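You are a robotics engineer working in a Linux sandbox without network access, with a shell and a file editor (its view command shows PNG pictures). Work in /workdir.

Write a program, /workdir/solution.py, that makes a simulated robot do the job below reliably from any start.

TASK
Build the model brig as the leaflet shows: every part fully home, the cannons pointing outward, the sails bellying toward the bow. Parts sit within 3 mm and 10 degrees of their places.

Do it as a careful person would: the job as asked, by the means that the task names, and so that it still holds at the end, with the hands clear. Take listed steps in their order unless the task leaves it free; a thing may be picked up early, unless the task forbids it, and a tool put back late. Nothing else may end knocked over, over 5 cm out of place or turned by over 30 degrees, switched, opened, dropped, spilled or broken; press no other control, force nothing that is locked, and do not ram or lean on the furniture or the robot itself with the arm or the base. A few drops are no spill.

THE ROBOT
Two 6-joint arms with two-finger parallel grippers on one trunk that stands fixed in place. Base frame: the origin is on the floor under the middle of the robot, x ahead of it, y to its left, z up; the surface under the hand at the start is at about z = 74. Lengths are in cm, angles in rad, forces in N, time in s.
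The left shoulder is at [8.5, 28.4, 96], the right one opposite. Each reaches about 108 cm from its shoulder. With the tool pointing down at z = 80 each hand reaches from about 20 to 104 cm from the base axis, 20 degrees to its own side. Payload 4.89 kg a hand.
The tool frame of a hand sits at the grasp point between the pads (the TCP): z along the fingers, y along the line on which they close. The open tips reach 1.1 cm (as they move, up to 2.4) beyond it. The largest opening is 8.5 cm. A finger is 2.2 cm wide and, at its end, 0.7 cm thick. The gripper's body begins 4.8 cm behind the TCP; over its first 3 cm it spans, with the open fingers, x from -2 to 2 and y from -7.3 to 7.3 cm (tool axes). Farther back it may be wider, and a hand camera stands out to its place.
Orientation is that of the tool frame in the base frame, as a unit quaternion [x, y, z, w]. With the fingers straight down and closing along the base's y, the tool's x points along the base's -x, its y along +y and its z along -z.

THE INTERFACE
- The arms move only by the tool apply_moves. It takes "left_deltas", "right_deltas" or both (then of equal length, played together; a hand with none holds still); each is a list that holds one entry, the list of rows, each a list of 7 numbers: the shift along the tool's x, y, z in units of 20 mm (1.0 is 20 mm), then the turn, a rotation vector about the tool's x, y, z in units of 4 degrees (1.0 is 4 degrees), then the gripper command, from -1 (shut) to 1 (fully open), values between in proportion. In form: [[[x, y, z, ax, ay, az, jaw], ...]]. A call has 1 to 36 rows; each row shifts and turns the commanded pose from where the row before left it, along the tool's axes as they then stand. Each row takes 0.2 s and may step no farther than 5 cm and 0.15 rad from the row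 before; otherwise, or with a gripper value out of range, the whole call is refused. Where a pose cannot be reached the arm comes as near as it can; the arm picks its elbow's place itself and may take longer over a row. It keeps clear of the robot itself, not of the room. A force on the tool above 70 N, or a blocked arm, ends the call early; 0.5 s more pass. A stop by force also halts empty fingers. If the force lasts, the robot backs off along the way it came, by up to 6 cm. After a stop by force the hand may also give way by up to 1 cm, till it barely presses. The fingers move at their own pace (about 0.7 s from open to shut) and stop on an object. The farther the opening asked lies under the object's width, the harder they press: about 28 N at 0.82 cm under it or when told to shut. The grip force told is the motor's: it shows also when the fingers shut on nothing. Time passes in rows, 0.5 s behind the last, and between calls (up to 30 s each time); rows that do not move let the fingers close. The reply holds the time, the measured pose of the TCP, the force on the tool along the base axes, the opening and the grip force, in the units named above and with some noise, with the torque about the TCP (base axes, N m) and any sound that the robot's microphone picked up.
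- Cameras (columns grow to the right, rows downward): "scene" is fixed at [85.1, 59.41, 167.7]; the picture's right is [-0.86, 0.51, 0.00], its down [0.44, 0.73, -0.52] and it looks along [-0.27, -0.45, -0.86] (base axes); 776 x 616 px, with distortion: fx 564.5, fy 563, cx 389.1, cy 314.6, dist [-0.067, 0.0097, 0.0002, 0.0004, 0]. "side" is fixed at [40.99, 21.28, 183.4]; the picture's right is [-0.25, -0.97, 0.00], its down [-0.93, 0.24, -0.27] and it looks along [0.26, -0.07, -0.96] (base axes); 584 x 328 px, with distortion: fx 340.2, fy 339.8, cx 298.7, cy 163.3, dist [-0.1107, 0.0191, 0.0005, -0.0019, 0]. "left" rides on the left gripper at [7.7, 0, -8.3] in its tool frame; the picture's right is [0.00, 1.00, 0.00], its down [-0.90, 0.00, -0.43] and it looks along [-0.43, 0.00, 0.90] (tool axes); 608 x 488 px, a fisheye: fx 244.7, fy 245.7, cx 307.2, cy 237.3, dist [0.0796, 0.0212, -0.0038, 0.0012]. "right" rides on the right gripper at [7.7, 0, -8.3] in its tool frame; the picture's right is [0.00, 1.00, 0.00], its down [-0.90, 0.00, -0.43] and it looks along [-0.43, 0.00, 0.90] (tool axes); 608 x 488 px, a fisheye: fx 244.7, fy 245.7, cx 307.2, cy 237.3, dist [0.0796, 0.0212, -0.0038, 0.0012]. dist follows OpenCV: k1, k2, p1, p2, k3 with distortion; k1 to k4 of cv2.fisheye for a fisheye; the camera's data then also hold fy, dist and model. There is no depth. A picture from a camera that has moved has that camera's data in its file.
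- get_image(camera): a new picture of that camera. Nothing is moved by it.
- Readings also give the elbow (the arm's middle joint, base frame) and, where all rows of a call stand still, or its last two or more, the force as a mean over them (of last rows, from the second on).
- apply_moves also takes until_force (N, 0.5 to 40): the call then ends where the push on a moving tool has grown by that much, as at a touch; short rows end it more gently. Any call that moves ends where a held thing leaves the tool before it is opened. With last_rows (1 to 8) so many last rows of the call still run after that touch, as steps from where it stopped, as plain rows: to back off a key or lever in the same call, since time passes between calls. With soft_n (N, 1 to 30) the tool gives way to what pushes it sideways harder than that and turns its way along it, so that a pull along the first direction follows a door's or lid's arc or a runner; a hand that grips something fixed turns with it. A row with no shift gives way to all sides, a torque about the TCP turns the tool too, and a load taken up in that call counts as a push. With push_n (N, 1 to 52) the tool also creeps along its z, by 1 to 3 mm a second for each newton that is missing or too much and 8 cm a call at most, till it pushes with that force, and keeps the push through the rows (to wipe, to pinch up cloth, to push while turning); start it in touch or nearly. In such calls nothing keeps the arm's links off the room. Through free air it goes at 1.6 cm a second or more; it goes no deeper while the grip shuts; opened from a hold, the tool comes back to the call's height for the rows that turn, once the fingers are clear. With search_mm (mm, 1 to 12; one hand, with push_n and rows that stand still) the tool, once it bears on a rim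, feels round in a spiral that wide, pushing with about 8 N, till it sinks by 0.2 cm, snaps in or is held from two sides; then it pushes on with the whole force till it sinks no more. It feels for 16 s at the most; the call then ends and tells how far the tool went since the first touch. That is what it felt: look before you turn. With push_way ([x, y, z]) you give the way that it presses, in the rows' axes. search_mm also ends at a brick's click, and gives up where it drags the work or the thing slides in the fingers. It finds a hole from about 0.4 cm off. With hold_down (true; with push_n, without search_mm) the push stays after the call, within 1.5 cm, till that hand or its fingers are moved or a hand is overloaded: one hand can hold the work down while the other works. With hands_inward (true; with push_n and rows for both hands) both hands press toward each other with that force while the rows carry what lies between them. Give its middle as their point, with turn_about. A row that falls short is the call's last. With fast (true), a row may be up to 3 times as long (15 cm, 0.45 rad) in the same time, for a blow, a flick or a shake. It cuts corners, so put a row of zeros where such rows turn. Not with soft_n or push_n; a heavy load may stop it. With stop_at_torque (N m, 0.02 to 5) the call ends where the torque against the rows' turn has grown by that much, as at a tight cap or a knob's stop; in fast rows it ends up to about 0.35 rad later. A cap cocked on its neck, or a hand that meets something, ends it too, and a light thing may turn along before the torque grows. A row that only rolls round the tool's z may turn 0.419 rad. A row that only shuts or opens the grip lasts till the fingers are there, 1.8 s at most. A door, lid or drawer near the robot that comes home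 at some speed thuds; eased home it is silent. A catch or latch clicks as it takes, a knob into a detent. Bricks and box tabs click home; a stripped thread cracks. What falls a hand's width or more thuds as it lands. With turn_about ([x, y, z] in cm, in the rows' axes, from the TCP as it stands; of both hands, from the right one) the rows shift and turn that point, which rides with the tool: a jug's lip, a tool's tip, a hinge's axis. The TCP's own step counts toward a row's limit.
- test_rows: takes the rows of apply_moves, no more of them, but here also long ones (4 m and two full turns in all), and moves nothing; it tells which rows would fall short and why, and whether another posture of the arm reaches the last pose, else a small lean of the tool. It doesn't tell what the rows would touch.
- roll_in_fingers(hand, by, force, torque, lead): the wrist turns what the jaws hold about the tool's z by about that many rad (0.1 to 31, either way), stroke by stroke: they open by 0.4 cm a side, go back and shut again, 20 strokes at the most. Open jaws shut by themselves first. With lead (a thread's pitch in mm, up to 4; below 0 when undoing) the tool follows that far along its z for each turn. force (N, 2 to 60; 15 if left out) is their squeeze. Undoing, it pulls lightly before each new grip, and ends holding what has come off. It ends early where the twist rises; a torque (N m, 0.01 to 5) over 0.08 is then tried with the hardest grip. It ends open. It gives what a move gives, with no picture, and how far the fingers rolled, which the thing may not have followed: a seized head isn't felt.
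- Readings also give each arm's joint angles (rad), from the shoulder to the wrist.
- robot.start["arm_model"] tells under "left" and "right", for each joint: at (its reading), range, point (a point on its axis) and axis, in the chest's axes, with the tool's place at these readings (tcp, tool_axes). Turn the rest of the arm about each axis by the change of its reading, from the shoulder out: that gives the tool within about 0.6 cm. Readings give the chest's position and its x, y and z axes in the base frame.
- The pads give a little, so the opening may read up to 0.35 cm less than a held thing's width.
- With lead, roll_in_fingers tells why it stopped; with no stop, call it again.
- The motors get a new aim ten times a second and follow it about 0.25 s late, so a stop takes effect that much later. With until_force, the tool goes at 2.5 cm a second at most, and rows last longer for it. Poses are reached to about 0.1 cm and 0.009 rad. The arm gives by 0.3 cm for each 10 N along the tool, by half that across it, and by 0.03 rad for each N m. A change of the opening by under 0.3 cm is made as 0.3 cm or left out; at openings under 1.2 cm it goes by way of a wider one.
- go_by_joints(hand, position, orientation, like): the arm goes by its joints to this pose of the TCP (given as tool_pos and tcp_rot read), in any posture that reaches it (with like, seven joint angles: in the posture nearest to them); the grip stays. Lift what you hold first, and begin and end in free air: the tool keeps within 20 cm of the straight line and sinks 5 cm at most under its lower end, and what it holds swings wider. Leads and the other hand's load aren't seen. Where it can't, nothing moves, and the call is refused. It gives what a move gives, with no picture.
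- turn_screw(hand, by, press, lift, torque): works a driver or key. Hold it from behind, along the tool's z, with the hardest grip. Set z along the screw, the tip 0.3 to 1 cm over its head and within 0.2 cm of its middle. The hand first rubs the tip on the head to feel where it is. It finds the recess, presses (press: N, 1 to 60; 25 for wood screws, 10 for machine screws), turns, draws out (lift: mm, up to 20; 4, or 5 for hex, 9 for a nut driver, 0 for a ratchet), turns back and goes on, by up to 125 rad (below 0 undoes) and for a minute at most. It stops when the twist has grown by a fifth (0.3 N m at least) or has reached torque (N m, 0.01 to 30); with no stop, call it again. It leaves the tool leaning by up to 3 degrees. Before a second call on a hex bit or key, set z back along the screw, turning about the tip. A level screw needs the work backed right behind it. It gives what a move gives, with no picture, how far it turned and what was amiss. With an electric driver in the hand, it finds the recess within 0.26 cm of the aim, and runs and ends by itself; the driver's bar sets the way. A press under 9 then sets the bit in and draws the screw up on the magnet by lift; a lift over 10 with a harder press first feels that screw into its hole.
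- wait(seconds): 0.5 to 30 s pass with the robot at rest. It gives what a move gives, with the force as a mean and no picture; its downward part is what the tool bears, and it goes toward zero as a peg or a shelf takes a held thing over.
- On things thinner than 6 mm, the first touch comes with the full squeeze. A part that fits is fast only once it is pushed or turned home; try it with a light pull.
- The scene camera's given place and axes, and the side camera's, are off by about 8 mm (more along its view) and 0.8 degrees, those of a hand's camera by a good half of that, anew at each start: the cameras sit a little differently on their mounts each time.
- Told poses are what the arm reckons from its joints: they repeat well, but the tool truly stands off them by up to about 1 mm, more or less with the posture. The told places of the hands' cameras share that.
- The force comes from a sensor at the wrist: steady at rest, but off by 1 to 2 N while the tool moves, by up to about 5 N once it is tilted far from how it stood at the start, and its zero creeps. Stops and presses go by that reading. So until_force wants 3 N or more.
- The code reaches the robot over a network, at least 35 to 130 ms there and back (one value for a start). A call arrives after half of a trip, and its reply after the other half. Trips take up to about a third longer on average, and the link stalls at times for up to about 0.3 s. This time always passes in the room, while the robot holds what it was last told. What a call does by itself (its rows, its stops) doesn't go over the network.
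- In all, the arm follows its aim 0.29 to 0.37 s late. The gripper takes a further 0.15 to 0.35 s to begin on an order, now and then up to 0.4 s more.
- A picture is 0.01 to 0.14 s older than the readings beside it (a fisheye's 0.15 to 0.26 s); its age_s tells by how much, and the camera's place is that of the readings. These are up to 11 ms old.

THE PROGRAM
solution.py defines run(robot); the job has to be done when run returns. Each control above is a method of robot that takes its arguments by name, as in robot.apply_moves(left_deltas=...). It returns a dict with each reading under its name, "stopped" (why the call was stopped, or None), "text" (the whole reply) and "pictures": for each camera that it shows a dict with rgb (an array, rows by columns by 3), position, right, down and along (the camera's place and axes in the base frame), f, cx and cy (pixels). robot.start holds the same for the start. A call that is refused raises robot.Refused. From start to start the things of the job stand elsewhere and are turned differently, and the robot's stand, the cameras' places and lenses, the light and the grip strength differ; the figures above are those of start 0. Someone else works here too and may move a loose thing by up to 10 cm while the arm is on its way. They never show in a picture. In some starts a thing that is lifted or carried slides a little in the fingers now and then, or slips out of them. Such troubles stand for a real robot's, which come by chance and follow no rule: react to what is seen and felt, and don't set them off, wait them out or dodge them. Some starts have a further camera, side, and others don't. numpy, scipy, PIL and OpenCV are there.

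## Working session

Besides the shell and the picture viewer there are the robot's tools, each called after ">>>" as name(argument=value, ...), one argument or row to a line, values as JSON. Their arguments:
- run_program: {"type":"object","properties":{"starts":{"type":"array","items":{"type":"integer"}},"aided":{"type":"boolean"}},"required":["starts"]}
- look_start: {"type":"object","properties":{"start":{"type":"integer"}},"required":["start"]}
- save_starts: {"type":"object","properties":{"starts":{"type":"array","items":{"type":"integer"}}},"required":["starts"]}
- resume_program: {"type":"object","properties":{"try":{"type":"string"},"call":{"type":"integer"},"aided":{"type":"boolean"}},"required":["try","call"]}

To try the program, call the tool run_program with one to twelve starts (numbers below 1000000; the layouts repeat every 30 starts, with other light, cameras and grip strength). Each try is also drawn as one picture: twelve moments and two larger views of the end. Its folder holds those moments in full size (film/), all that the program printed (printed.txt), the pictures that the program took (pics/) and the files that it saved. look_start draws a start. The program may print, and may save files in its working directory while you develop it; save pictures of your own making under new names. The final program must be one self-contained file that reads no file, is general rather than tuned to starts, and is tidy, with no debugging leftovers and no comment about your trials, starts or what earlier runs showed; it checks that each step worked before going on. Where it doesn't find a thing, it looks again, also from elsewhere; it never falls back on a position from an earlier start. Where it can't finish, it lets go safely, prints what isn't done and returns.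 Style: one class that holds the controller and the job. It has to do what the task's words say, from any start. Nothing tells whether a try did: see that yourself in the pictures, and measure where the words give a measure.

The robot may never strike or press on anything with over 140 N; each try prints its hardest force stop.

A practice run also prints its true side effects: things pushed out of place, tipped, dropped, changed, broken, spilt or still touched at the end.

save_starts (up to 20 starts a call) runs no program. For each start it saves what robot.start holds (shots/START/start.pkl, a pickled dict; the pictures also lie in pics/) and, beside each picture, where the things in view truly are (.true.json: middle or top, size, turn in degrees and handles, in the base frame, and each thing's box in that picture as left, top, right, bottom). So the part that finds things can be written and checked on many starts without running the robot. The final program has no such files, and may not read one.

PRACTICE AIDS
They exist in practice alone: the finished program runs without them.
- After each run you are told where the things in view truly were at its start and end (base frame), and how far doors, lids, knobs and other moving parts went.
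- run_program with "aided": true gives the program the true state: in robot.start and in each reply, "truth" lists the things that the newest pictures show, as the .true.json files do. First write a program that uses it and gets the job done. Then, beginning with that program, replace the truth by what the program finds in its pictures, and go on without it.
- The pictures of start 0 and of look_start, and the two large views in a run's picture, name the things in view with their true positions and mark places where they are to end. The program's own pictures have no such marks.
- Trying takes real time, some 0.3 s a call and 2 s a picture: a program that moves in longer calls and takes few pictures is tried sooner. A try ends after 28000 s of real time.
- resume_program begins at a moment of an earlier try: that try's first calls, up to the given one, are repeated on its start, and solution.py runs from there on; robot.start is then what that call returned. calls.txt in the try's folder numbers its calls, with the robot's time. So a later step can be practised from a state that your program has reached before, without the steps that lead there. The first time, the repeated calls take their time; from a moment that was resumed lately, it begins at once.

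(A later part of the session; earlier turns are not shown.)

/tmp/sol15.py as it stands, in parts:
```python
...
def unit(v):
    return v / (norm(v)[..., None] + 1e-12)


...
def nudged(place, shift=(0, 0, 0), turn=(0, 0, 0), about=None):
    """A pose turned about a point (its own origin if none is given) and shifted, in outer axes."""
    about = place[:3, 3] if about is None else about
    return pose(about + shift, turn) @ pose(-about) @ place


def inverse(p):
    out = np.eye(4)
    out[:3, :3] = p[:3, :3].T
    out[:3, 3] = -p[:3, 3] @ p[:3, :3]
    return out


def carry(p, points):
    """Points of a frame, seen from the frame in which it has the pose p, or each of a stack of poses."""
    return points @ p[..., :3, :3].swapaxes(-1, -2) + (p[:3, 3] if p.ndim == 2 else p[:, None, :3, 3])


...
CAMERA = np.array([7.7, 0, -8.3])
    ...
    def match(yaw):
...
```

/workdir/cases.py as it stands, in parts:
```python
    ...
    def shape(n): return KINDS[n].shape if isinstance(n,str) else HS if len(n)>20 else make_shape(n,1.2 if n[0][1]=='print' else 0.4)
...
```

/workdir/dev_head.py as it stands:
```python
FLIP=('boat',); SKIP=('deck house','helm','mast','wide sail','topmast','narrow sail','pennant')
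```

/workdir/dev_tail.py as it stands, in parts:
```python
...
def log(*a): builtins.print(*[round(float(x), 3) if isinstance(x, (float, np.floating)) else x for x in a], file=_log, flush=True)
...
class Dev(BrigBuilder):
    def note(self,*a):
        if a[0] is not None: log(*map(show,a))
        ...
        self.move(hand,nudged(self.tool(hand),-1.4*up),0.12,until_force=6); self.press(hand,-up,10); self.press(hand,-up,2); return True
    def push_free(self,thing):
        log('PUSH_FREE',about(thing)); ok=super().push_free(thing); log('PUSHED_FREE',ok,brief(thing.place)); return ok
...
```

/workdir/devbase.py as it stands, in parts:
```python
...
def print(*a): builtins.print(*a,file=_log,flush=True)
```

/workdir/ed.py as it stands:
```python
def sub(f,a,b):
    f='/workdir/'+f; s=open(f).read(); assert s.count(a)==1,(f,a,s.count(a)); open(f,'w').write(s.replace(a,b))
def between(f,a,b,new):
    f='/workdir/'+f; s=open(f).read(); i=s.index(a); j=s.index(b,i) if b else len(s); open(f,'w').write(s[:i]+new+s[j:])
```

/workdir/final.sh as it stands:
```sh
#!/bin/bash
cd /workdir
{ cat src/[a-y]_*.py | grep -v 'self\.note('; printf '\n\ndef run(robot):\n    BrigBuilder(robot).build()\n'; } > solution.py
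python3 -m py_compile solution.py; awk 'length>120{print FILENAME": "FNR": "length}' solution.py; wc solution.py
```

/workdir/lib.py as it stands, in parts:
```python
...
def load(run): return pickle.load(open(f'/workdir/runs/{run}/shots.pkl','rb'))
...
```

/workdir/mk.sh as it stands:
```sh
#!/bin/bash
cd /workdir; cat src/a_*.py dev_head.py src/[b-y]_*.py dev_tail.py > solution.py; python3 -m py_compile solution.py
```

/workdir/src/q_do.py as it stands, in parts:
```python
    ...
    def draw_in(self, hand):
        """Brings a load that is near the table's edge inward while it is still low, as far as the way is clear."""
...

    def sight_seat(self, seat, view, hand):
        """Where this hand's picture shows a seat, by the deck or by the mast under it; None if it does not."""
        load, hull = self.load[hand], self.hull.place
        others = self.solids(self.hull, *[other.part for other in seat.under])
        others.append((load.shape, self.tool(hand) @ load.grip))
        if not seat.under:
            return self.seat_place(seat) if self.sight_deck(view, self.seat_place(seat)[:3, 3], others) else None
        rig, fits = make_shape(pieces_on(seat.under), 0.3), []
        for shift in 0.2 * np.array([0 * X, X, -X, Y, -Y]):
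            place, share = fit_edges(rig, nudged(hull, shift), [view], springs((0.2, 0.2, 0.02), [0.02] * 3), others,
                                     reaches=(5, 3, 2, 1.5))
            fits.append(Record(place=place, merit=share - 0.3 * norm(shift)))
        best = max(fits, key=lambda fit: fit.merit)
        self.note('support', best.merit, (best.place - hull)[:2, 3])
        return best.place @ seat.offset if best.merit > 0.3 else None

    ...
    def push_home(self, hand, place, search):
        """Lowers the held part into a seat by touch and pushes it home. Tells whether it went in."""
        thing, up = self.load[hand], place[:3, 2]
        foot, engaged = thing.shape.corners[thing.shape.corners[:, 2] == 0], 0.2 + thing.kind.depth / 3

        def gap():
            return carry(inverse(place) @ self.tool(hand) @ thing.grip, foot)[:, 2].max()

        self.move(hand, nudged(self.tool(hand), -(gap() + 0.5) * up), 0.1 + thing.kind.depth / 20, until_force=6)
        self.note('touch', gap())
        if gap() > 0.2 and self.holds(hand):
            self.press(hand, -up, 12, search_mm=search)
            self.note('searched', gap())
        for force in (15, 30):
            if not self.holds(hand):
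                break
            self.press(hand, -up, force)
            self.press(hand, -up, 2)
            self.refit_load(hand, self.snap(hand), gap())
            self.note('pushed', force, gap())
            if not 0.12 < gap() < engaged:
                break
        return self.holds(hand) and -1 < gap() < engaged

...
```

View /workdir/o.png

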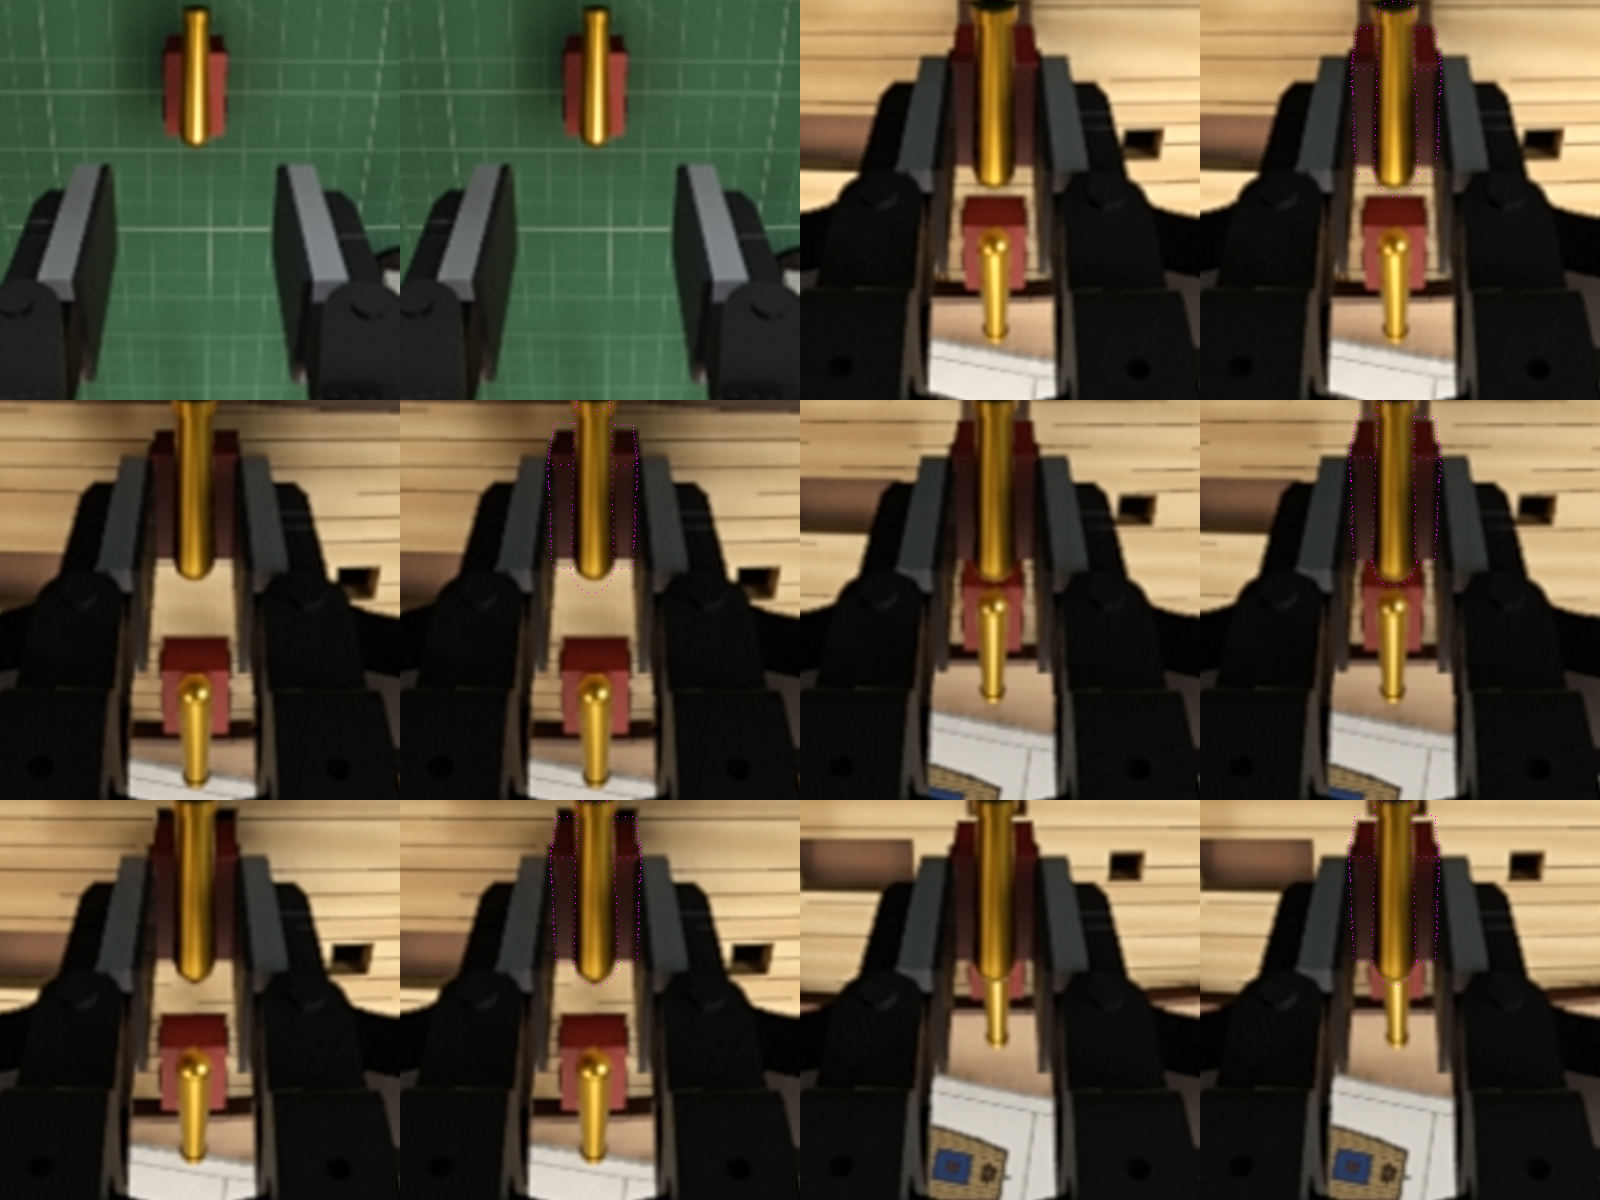

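```bash
cd /workdir; cat > t84.py <<'E'
import glob,re,collections
depth={'cannon':.5,'boat':.5,'deck house':.5,'helm':.5,'mast':2.1,'wide sail':3.1,'narrow sail':3.1,'topmast':1.4,'pennant':1.35}
H=collections.defaultdict(list)
for f in sorted(glob.glob('runs/0[3-4]*/log.txt')):
    for blk in open(f).read().split('===== ')[1:]:
        m=re.match(r'(.*?) (SEAT|RELAY)',blk); k=m[1]
        if 'SPOIL' in blk: continue
        ts=[float(x) for x in re.findall(r'^touch (\S+)',blk,re.M)]
        if not ts: continue
        H[k].append(ts[0]-depth[k])
        if max(ts)>depth[k]+0.08 or len(ts)>1:
            print(f[5:-8],k,' '.join(x if not x.startswith('load') else 'L'+x[5:x.index(']')+1] for x in re.findall(r'^(touch \S+|searched \S+|pushed .*|load .*|FAILED|SET_DOWN|REFIND_SHIP|proud .*)',blk,re.M))[:420])
for k,v in H.items(): print(k,len(v),sorted(round(x,2) for x in v)[-8:])
E
python3 t84.py
```

```text
031_start1048 cannon L[0 0 0] touch 0.683 searched 0.145 L[0 0 0] pushed 15 0.148 L[0 0 0] pushed 30 -0.126 proud cannon -0.019
032_start1035 pennant L[0 2 0] touch 0.765 searched 0.742 L[0 0 0] pushed 15 0.753 L[0 0 0] touch 0.762 searched 0.715 L[0 0 0] pushed 15 0.748 L[0 0 0] touch 0.757 searched 0.708 L[0 0 0] pushed 15 0.742 L[0 0 0] touch 0.758 searched 0.706 L[0 0 0] pushed 15 0.722 SET_DOWN L[0 0 0] FAILED
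032_start1041 boat L[0 0 0] touch 0.771 searched 0.503 L[ 0  0 -1] pushed 15 0.772 L[0 0 0] touch 0.625 searched 0.182 L[0 0 0] pushed 15 0.183 L[0 0 0] pushed 30 0.156 proud boat -0.113
032_start1043 cannon L[0 0 0] touch 0.868 searched 0.245 L[0 0 0] pushed 15 0.244 L[0 0 0] pushed 30 0.137 proud cannon 0.042
032_start1044 cannon L[0 0 0] touch 0.001 L[-1  0  3] pushed 15 0.397 L[0 0 0] touch 0.339 searched 0.447 L[0 0 0] pushed 15 0.44 L[0 0 0] touch 0.401 searched 0.481 L[0 0 0] pushed 15 0.43 L[0 0 0] touch 0.864 searched 0.361 L[0 1 4] pushed 15 0.191 L[0 0 0] pushed 30 0.163 proud cannon 0.063
038_start145 wide sail L[0 0 0] REFIND_SHIP L[0 1 0] touch 3.031 searched 3.07 L[0 0 0] pushed 15 3.07 L[0 0 0] touch 3.063 searched 3.078 L[0 0 0] pushed 15 3.051 L[0 0 0] touch 3.013 searched 3.017 L[0 0 0] pushed 15 3.021 SET_DOWN L[0 2 2] FAILED
038_start145 wide sail L[0 0 0] touch 3.057 searched 3.088 L[0 0 0] pushed 15 3.082 L[0 0 0] touch 3.068 searched 3.052 L[0 0 0] pushed 15 3.071 L[0 0 0] touch 0.019 L[0 0 0] pushed 15 0.07
040_start1055 cannon L[0 0 0] touch 0.983 searched 0.387 L[0 0 0] pushed 15 0.376 L[0 0 0] touch 0.984 searched 0.369 L[0 0 0] pushed 15 0.365 L[0 0 0] pushed 30 0.342 proud cannon 0.052
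040_start1060 cannon L[0 0 0] touch 0.642 searched 0.212 L[0 0 0] pushed 15 0.2 L[0 0 0] pushed 30 0.044 proud cannon 0.026
040_start1064 cannon L[0 0 0] touch 0.699 searched 0.131 L[0 0 0] pushed 15 0.132 L[0 0 0] pushed 30 -0.131 proud cannon 0.086
041_start1065 narrow sail L[0 0 0] touch 2.979 searched 2.942 L[0 0 0] pushed 15 2.948 L[0 0 0] touch -0.08 L[0 0 0] pushed 15 -0.069
041_start1066 cannon L[0 0 0] touch 0.717 searched 0.236 L[0 0 0] pushed 15 0.23 L[0 0 0] pushed 30 0.222 proud cannon 0.042
041_start1067 mast L[0 0 0] REFIND_SHIP L[ 0 -1  0] touch 2.459 searched 0.341 L[0 0 0] pushed 15 0.17 L[0 0 0] pushed 30 -0.026
043_start1071 cannon L[0 0 0] touch 0.624 searched 0.179 L[0 0 0] pushed 15 0.16 L[0 0 0] pushed 30 0.096 proud cannon 0.084
043_start1071 cannon L[0 0 0] touch 0.719 searched 0.173 L[0 0 0] pushed 15 0.186 L[0 0 0] pushed 30 0.144 proud cannon 0.082
044_start1075 cannon L[0 0 0] touch 0.809 searched 0.277 L[0 0 0] pushed 15 0.277 L[0 0 0] pushed 30 0.257 proud cannon 0.037
044_start1075 cannon L[0 0 0] touch 0.893 searched 0.344 L[0 0 0] pushed 15 0.341 L[0 0 0] pushed 30 0.319 proud cannon 0.06
044_start1075 cannon L[0 0 0] touch 1.022 searched 0.517 L[0 0 0] pushed 15 0.524 L[0 0 0] touch 1.021 searched 1.028 L[0 0 0] pushed 15 1.098 L[0 0 0] touch 0.953 searched 0.995 L[0 0 0] pushed 15 0.984 L[0 0 0] touch 0.929 searched 0.963 L[0 0 0] pushed 15 0.966 SET_DOWN L[0 0 0] FAILED
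044_start1078 cannon L[0 0 0] touch 0.582 searched 0.128 L[0 0 0] pushed 15 0.104 proud cannon 0.029
cannon 177 [0.2, 0.22, 0.22, 0.31, 0.37, 0.39, 0.48, 0.52]
boat 44 [-0.42, -0.03, -0.02, -0.01, -0.01, -0.0, -0.0, 0.27]
deck house 40 [-0.5, -0.5, -0.48, -0.45, -0.33, -0.1, -0.04, -0.03]
helm 36 [-0.48, -0.48, -0.47, -0.47, -0.46, -0.46, 0.03, 0.06]
mast 72 [-0.16, -0.16, -0.13, -0.11, -0.1, -0.06, -0.06, 0.36]
wide sail 75 [-3.1, -3.09, -3.08, -3.08, -3.06, -2.68, -0.07, -0.04]
topmast 72 [-1.43, -1.42, -1.41, -1.4, -1.38, -1.28, -1.09, -1.04]
narrow sail 72 [-3.13, -3.12, -3.1, -3.09, -3.09, -2.98, -1.18, -0.12]
pennant 73 [-1.35, -1.35, -1.34, -1.34, -1.34, -1.33, -1.27, -0.59]
```

```bash
cd /workdir; python3 - <<'E'
from ed import sub
sub('src/q_do.py',"""    def sight_seat(self, seat, view, hand):""","""    def allow_for_slide(self, hand, far):
        \"\"\"Takes the held part to have slid down so far, which to the hand's camera looks like a shift aside.\"\"\"
        thing, tool = self.load[hand], self.tool(hand)
        x, y, z = unit(tool[:3, :3] @ (carry(thing.grip, thing.shape.middle) - CAMERA))
        thing.grip = inverse(tool) @ nudged(tool @ thing.grip, -far * np.array([x * z, y * z, 1]))

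    def sight_seat(self, seat, view, hand):""")
sub('src/q_do.py',"""        self.note('touch', gap())
""","""        self.note('touch', gap())
        if gap() > thing.kind.depth + 0.15:
            self.allow_for_slide(hand, gap() - thing.kind.depth - 0.05)
""")
sub('dev_tail.py',"""    def push_free(self,thing):""","""    def draw_in(self,hand):
        super().draw_in(hand); x=self.load[hand]
        if 'SLIDE' in globals() and self.seating and self.rng.random()<SLIDE:
            s=self.rng.uniform(0.25,0.8); t=self.tool(hand); x.grip=inverse(t)@nudged(t@x.grip,s*Z); log('proud SLIDE',s)
    def push_free(self,thing):""")
E
echo "SLIDE=0.6" > dev_head.py; ./mk.sh
```

```text
(no output)
```

>>> run_program(
  starts=[1079,1080,1081,1082],
)

```text
start 1079: the program ran to its end; ended at 824 s after 405 calls; force stops 0; side effects: none; picture: runs/045_start1079/film.png
truly, at the start (base frame, cm): ship cannon middle [42.8, 21.0, 76.1], turned -83.0 degrees; ship cannon middle [38.2, 14.7, 76.1], turned -28.0 degrees; ship cannon middle [45.2, 11.7, 76.1], turned -68.0 degrees; ship cannon middle [50.9, 1.1, 76.1], turned 155.0 degrees; deck house middle [41.8, -6.5, 76.7], turned 109.0 degrees; ship boat middle [46.5, 1.5, 76.0], turned -84.0 degrees; ship helm middle [49.8, -13.0, 76.8], turned -60.0 degrees; thick mast middle [66.0, -27.0, 80.9], turned -90.0 degrees; wide sail middle [63.0, 41.2, 78.9], turned -90.0 degrees; topmast middle [42.4, -24.3, 79.5], turned 125.0 degrees; narrow sail middle [47.0, 41.2, 79.1], turned -90.0 degrees; pennant middle [50.0, -36.2, 76.8], turned -48.0 degrees; thick mast middle [66.0, -34.0, 80.9], turned -90.0 degrees; wide sail middle [63.0, 33.7, 78.9], turned -90.0 degrees; topmast middle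 [57.0, -30.3, 79.5], turned 39.0 degrees; narrow sail middle [47.0, 33.7, 79.1], turned -90.0 degrees
truly, at the end (base frame, cm): ship cannon middle [56.3, 0.9, 82.9], turned -90.0 degrees; ship cannon middle [63.7, 1.0, 82.9], turned 90.0 degrees; ship cannon middle [63.7, 9.4, 82.9], turned 90.0 degrees; ship cannon middle [56.3, 9.5, 82.9], turned -91.0 degrees; deck house middle [60.1, 18.2, 83.5], turned -90.0 degrees; ship boat middle [60.0, 5.2, 82.8], turned -90.0 degrees; ship helm middle [60.1, 23.4, 83.6], turned 90.0 degrees; thick mast middle [60.0, 13.3, 86.1], turned -90.0 degrees; wide sail middle [60.0, 12.4, 88.0], turned -90.0 degrees; topmast middle [60.1, -3.6, 95.6], turned 90.0 degrees; narrow sail middle [60.1, 12.4, 96.4], turned -90.0 degrees; pennant middle [60.0, -5.1, 101.0], turned -90.0 degrees; thick mast middle [60.0, -3.5, 86.1], turned -90.0 degrees; wide sail middle [60.0, -4.4, 88.0], turned -90.0 degrees; topmast middle [60.1, 13.2, 95.5], turned 0.0 degrees; narrow sail middle [60.1, -4.5, 96.4], turned -90.0 degrees
The brig is built.

start 1080: the program ran to its end; ended at 859 s after 429 calls; force stops 0; side effects: none; picture: runs/045_start1080/film.png
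truly, at the start (base frame, cm): ship cannon middle [70.0, 51.7, 76.1], turned 135.0 degrees; ship cannon middle [51.2, 6.3, 76.1], turned 43.0 degrees; ship cannon middle [57.2, 8.3, 76.1], turned -139.0 degrees; ship cannon middle [55.7, 14.4, 76.1], turned -81.0 degrees; deck house middle [55.4, -9.2, 76.7], turned 99.0 degrees; ship boat middle [58.7, 1.5, 76.0], turned 12.0 degrees; ship helm middle [48.9, 1.1, 76.8], turned 16.0 degrees; thick mast middle [76.0, -22.0, 80.9], turned -90.0 degrees; wide sail middle [73.0, 46.2, 78.9], turned -90.0 degrees; topmast middle [81.9, -14.5, 79.5], turned 167.0 degrees; narrow sail middle [57.0, 46.2, 79.1], turned -90.0 degrees; pennant middle [54.8, -16.3, 76.8], turned 10.0 degrees; thick mast middle [76.0, -29.0, 80.9], turned -90.0 degrees; wide sail middle [73.0, 38.7, 78.9], turned -90.0 degrees; topmast middle [48.6, -16.5, 79.5], turned 10.0 degrees; narrow sail middle [57.0, 38.7, 79.1], turned -90.0 degrees
truly, at the end (base frame, cm): ship cannon middle [73.6, 14.5, 82.9], turned 89.0 degrees; ship cannon middle [73.6, 5.9, 82.9], turned 91.0 degrees; ship cannon middle [66.3, 14.5, 82.9], turned -90.0 degrees; ship cannon middle [66.2, 6.0, 82.9], turned -91.0 degrees; deck house middle [70.0, 23.3, 83.5], turned 89.0 degrees; ship boat middle [69.9, 10.2, 82.8], turned -90.0 degrees; ship helm middle [70.1, 28.3, 83.6], turned -90.0 degrees; thick mast middle [70.0, 18.3, 86.1], turned -90.0 degrees; wide sail middle [70.0, 17.4, 88.0], turned -90.0 degrees; topmast middle [69.9, 1.4, 95.6], turned 180.0 degrees; narrow sail middle [70.0, 17.4, 96.4], turned -90.0 degrees; pennant middle [70.0, 16.8, 101.0], turned -90.0 degrees; thick mast middle [69.9, 1.5, 86.1], turned -90.0 degrees; wide sail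 middle [69.9, 0.6, 88.0], turned -90.0 degrees; topmast middle [70.0, 18.2, 95.6], turned 90.0 degrees; narrow sail middle [69.8, 0.5, 96.4], turned -91.0 degrees
The brig is built.

start 1081: the program ran to its end; ended at 891 s after 433 calls; force stops 0; side effects: none; picture: runs/045_start1081/film.png
truly, at the start (base frame, cm): ship cannon middle [44.0, 24.7, 76.1], turned 111.0 degrees; ship cannon middle [43.8, -4.4, 76.1], turned -17.0 degrees; ship cannon middle [56.1, 13.7, 76.1], turned 97.0 degrees; ship cannon middle [55.4, 7.8, 76.1], turned -178.0 degrees; deck house middle [53.7, -3.6, 76.7], turned -61.0 degrees; ship boat middle [51.5, 6.5, 76.0], turned -84.0 degrees; ship helm middle [54.5, -10.7, 76.8], turned -110.0 degrees; thick mast middle [71.0, -22.0, 80.9], turned -90.0 degrees; wide sail middle [68.0, 46.2, 78.9], turned -90.0 degrees; topmast middle [46.7, -27.6, 79.5], turned 122.0 degrees; narrow sail middle [52.0, 46.2, 79.1], turned -90.0 degrees; pennant middle [66.9, -20.4, 76.8], turned 126.0 degrees; thick mast middle [71.0, -29.0, 80.9], turned -90.0 degrees; wide sail middle [68.0, 38.7, 78.9], turned -90.0 degrees; topmast middle [60.0, -33.7, 79.5], turned 150.0 degrees; narrow sail middle [52.0, 38.7, 79.1], turned -90.0 degrees
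truly, at the end (base frame, cm): ship cannon middle [68.7, 6.0, 82.9], turned 90.0 degrees; ship cannon middle [61.3, 6.0, 82.9], turned -89.0 degrees; ship cannon middle [68.7, 14.5, 82.9], turned 90.0 degrees; ship cannon middle [61.3, 14.5, 82.9], turned -91.0 degrees; deck house middle [65.0, 23.3, 83.5], turned 90.0 degrees; ship boat middle [65.0, 10.2, 82.8], turned 90.0 degrees; ship helm middle [65.0, 28.4, 83.6], turned -90.0 degrees; thick mast middle [65.0, 18.3, 86.1], turned -90.0 degrees; wide sail middle [65.0, 17.4, 88.0], turned -90.0 degrees; topmast middle [65.0, 1.4, 95.6], turned 90.0 degrees; narrow sail middle [65.0, 17.4, 96.4], turned -90.0 degrees; pennant middle [65.0, 16.8, 101.0], turned -90.0 degrees; thick mast middle [65.0, 1.5, 86.1], turned -90.0 degrees; wide sail middle [65.0, 0.6, 88.0], turned -90.0 degrees; topmast middle [65.0, 18.2, 95.6], turned 180.0 degrees; narrow sail middle [65.0, 0.5, 96.4], turned -90.0 degrees
The brig is built.

start 1082: the program ran to its end; ended at 933 s after 440 calls; force stops 0; side effects: none; picture: runs/045_start1082/film.png
truly, at the start (base frame, cm): ship cannon middle [64.2, 36.5, 76.1], turned -153.0 degrees; ship cannon middle [49.1, 19.0, 76.1], turned 118.0 degrees; ship cannon middle [55.6, 6.4, 76.1], turned 118.0 degrees; ship cannon middle [58.2, 0.7, 76.1], turned -144.0 degrees; deck house middle [50.4, -25.1, 76.7], turned -126.0 degrees; ship boat middle [57.1, -10.8, 76.0], turned 87.0 degrees; ship helm middle [53.7, -17.0, 76.8], turned 130.0 degrees; thick mast middle [76.0, -37.0, 80.9], turned -90.0 degrees; wide sail middle [73.0, 31.2, 78.9], turned -90.0 degrees; topmast middle [81.4, -44.9, 79.5], turned 157.0 degrees; narrow sail middle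 [57.0, 31.2, 79.1], turned -90.0 degrees; pennant middle [53.2, -44.8, 76.8], turned -177.0 degrees; thick mast middle [76.0, -44.0, 80.9], turned -90.0 degrees; wide sail middle [73.0, 23.7, 78.9], turned -90.0 degrees; topmast middle [80.0, -31.0, 79.5], turned 75.0 degrees; narrow sail middle [57.0, 23.7, 79.1], turned -90.0 degrees
truly, at the end (base frame, cm): ship cannon middle [66.3, -9.0, 82.9], turned -90.0 degrees; ship cannon middle [73.7, -0.4, 82.9], turned 90.0 degrees; ship cannon middle [73.8, -9.0, 82.9], turned 90.0 degrees; ship cannon middle [66.3, -0.4, 82.9], turned -90.0 degrees; deck house middle [70.0, 8.3, 83.5], turned -90.0 degrees; ship boat middle [70.0, -4.7, 82.8], turned -90.0 degrees; ship helm middle [70.0, 13.5, 83.6], turned 90.0 degrees; thick mast middle [70.0, -13.5, 86.1], turned -90.0 degrees; wide sail middle [70.0, -14.4, 88.0], turned -90.0 degrees; topmast middle [70.0, 3.3, 95.6], turned -180.0 degrees; narrow sail middle [70.0, 2.4, 96.4], turned -90.0 degrees; pennant middle [70.1, 1.9, 101.0], turned -90.0 degrees; thick mast middle [70.0, 3.3, 86.1], turned -90.0 degrees; wide sail middle [70.1, 2.5, 88.0], turned -90.0 degrees; topmast middle [70.1, -13.6, 95.6], turned 90.0 degrees; narrow sail middle [70.1, -14.4, 96.4], turned -90.0 degrees
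The brig is built.
```

```bash
cd /workdir; sed -e "s#runs/0\[3-4\]\*#runs/045*#" -e "s/if max(ts)>depth\[k\]+0.08 or len(ts)>1:/if 'SLIDE' in blk or max(ts)>depth[k]+0.08 or len(ts)>1:/" -e "s/proud .\*)/proud .*|dragged .*)/" t84.py > t85.py; python3 t85.py | sort -k2,3 | cut -c11-330
```

```text
[-0.44, -0.44, -0.35, -0.07, -0.0, 0.33, 0.4, 0.42]
.51, -0.41, 0.29, 0.36]
.55, -0.52, -0.41, 0.27]
[-1.45, -1.42, -1.42, -1.4, -1.36, -1.35, -1.34, -1.12]
[-1.56, -1.52, -1.49, -1.49, -1.49, -1.29, -1.11, 0.22]
.21, -2.12, -0.27, -0.23, 0.04, 0.48, 0.66, 0.76]
079 boat proud SLIDE 0.399 L[0 0 0] touch 0.864 searched 0.222 L[ 0 -1 -1] pushed 15 0.741 L[0 0 0] touch 0.688 searched -0.046 L[ 0 -1  0] pushed 15 0.132 L[0 0 0] pushed 30 0.128 dragged 0.032 proud boat -0.01
081 boat proud SLIDE 0.515 L[0 2 0] touch 0.088 L[0 0 0] pushed 15 -0.001 dragged 0.037 proud boat -0.091
082 boat proud SLIDE 0.688 L[0 1 0] touch 0.79 searched 0.238 L[ 0 -1 -3] pushed 15 0.837 L[0 0 0] touch 0.629 searched 0.189 L[0 0 0] pushed 15 0.18 L[0 0 0] pushed 30 0.002 dragged 0.027 proud boat -0.092
079 cannon proud SLIDE 0.317 L[0 0 0] touch 0.895 searched -0.031 L[0 0 0] pushed 15 -0.036 dragged 0.04 proud cannon 0.066
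079 cannon proud SLIDE 0.444 L[0 2 0] touch -0.061 L[0 0 0] pushed 15 -0.089 dragged 0.087 proud cannon 0.082
079 cannon proud SLIDE 0.607 L[0 2 0] touch -0.038 L[0 0 0] pushed 15 -0.082 dragged 0.131 proud cannon 0.062
079 cannon proud SLIDE 0.766 L[0 2 0] touch 0.146 L[0 0 0] pushed 15 0.144 L[0 0 0] pushed 30 0.105 dragged 0.043 proud cannon 0.08
080 cannon proud SLIDE 0.577 L[-1  2  0] touch -0.068 L[0 0 0] pushed 15 -0.071 dragged 0.113 proud cannon 0.046
080 cannon proud SLIDE 0.659 L[0 2 0] touch 0.014 L[0 0 0] pushed 15 0.015 dragged 0.024 proud cannon 0.032
081 cannon proud SLIDE 0.356 L[0 0 0] touch 0.921 searched -0.093 L[0 0 0] pushed 15 -0.164 dragged 0.134 proud cannon -0.012
081 cannon proud SLIDE 0.59 L[0 2 0] touch 0.429 searched -0.015 L[0 0 0] pushed 15 -0.153 dragged 0.255 proud cannon -0.008
081 cannon proud SLIDE 0.656 L[0 2 0] touch 0.063 L[0 0 0] pushed 15 0.066 dragged 0.023 proud cannon 0.009
082 cannon proud SLIDE 0.311 L[0 0 0] touch 0.833 searched 0.011 L[0 0 0] pushed 15 0.015 dragged 0.058 proud cannon 0.052
082 cannon proud SLIDE 0.394 L[0 1 0] touch 0.003 L[0 0 0] pushed 15 0.011 dragged 0.079 proud cannon 0.012
082 cannon proud SLIDE 0.617 L[0 2 0] touch 0.059 L[0 0 0] pushed 15 0.057 dragged 0.064 proud cannon 0.056
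082 cannon proud SLIDE 0.743 L[0 3 0] touch -0.027 L[0 0 0] pushed 15 -0.027 dragged 0.111 proud cannon 0.043
081 deck house proud SLIDE 0.673 L[0 2 0] touch 0.429 searched -0.025 L[ 0 -1  0] pushed 15 -0.041 dragged 0.084 proud deck house 0.006
079 helm proud SLIDE 0.256 L[0 0 0] touch 0.774 searched -0.003 L[0 0 0] pushed 15 -0.006 dragged 0.025 proud helm 0.076
080 helm proud SLIDE 0.785 L[0 2 0] touch 0.086 L[0 0 0] pushed 15 0.084 dragged 0.028 proud helm 0.044
081 helm proud SLIDE 0.754 L[0 3 0] touch -0.051 L[0 0 0] pushed 15 -0.073 dragged 0.026 proud helm 0.005
 4 [-0.53, -0.51, -0.49, -0.07]
079 mast proud SLIDE 0.466 L[0 0 0] touch 2.579 searched -0.126 L[0 0 0] pushed 15 -0.129 dragged 0.062
080 mast proud SLIDE 0.276 L[0 0 0] touch 2.145 searched 0.26 L[0 0 0] pushed 15 0.218 L[0 0 0] pushed 30 0.216 dragged 0.176
080 mast proud SLIDE 0.799 L[0 0 0] touch 2.857 searched 2.129 L[0 0 0] pushed 15 2.143 L[0 0 0] touch -0.025 L[0 0 0] pushed 15 -0.051 dragged 0.018
082 mast proud SLIDE 0.693 L[0 0 0] touch 2.764 searched 2.077 L[0 0 0] pushed 15 2.088 L[0 0 0] touch -0.072 L[0 0 0] pushed 15 -0.057 dragged 0.026
080 narrow sail proud SLIDE 0.622 L[0 3 0] touch -0.123 L[0 0 0] pushed 15 -0.116 dragged 0.084
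081 narrow sail proud SLIDE 0.262 L[0 0 0] touch 0.158 L[-1  0  0] pushed 15 -0.235 dragged 0.357
081 narrow sail proud SLIDE 0.779 L[0 3 0] touch -0.158 L[ 0 -1  0] pushed 15 -0.206 dragged 0.254
082 narrow sail proud SLIDE 0.72 L[0 3 0] touch -0.213 L[0 0 0] pushed 15 -0.225 dragged 0.101
079 pennant proud SLIDE 0.555 L[0 3 0] touch -0.103 L[0 0 0] pushed 15 -0.144 dragged 0.192
080 pennant proud SLIDE 0.404 L[0 1 0] touch 0.011 L[0 0 0] pushed 15 -0.032 dragged 0.121
080 pennant proud SLIDE 0.505 L[0 2 0] touch -0.071 L[0 0 0] pushed 15 -0.11 dragged 0.097
081 pennant proud SLIDE 0.273 L[0 0 0] touch 0.227 searched 0.209 L[0 0 0] pushed 15 0.232 L[-1  0  0] pushed 30 -0.201 dragged 0.184
l 8 [-3.31, -3.26, -3.22, -3.21, -3.19, -3.15, -3.13, -2.94]
8 [-3.29, -3.19, -3.19, -3.17, -3.17, -3.17, -3.16, -3.15]
079 topmast proud SLIDE 0.424 L[0 0 0] touch 0.294 searched 0.19 L[0 0 0] pushed 15 0.228 L[0 0 0] pushed 30 0.199 dragged 0.204
079 topmast proud SLIDE 0.532 L[0 0 0] touch 1.623 searched 0.253 L[0 0 0] pushed 15 0.24 L[0 0 0] pushed 30 0.153 dragged 0.193
081 topmast proud SLIDE 0.395 L[0 1 0] touch -0.094 L[0 0 0] pushed 15 -0.092 dragged 0.039
082 topmast proud SLIDE 0.508 L[0 1 0] touch 0.113 L[0 0 0] pushed 15 0.103 dragged 0.035
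080 wide sail proud SLIDE 0.312 L[0 1 0] touch -0.07 L[0 0 0] pushed 15 -0.093 dragged 0.097
082 wide sail proud SLIDE 0.363 L[0 2 0] touch -0.19 L[0 0 0] pushed 15 -0.196 dragged 0.067
```

```bash
cd /workdir; : > dev_head.py; ./final.sh; cp solution.py old/final16.py; rm -rf old/src16; cp -r src old/src16; grep -n "note\|log(\|open(\|truth" solution.py; grep -n "^class \|^\s*#" solution.py; python3 -m pyflakes solution.py 2>&1 | head
```

```text
  2017  13246 105976 solution.py
511:    red, green, blue = np.moveaxis(np.log(rgb + np.float32(12)), -1, 0)
786:        table.append(np.log((paints + 0.1 * backdrop + 0.5 * stray) / (backdrop + stray)))
22:# ---------------------------------------------------------------------------------- poses
78:# --------------------------------------------------------------------------------- shapes
80:# For each paint: how far its hue scatters, and its colour from deep shade to full light.
227:# -------------------------------------------------------------------------------- the kit
232:# The deck's pockets in the hull's frame (x to the bow): middle and size.
390:# ------------------------------------------------------------------------------- the arms
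507:# ------------------------------------------------------------------------------- pictures
566:# ------------------------------------------------------------------------ fitting by edges
677:# ------------------------------------------------------------------ hull, mat and leaflet
765:# -------------------------------------------------------------------------- finding parts
767:# A cell of a chart has for its backdrop 0 (not known) or the number of a paint; some paints come mixed with others.
1136:# -------------------------------------------------------------------------------- the job
1142:class BrigBuilder:
1159:    # ---- the robot
1195:    # ---- what is in the way
1250:    # ---- getting about
1344:    # ---- finding things
1530:    # ---- choosing a grip
1701:        # The hand can bring a fallen sail to the aft mast only, so the fore mast is rigged first.
1709:    # ---- handling a part
1959:    # ---- the build
python3.13: No module named pyflakes
```

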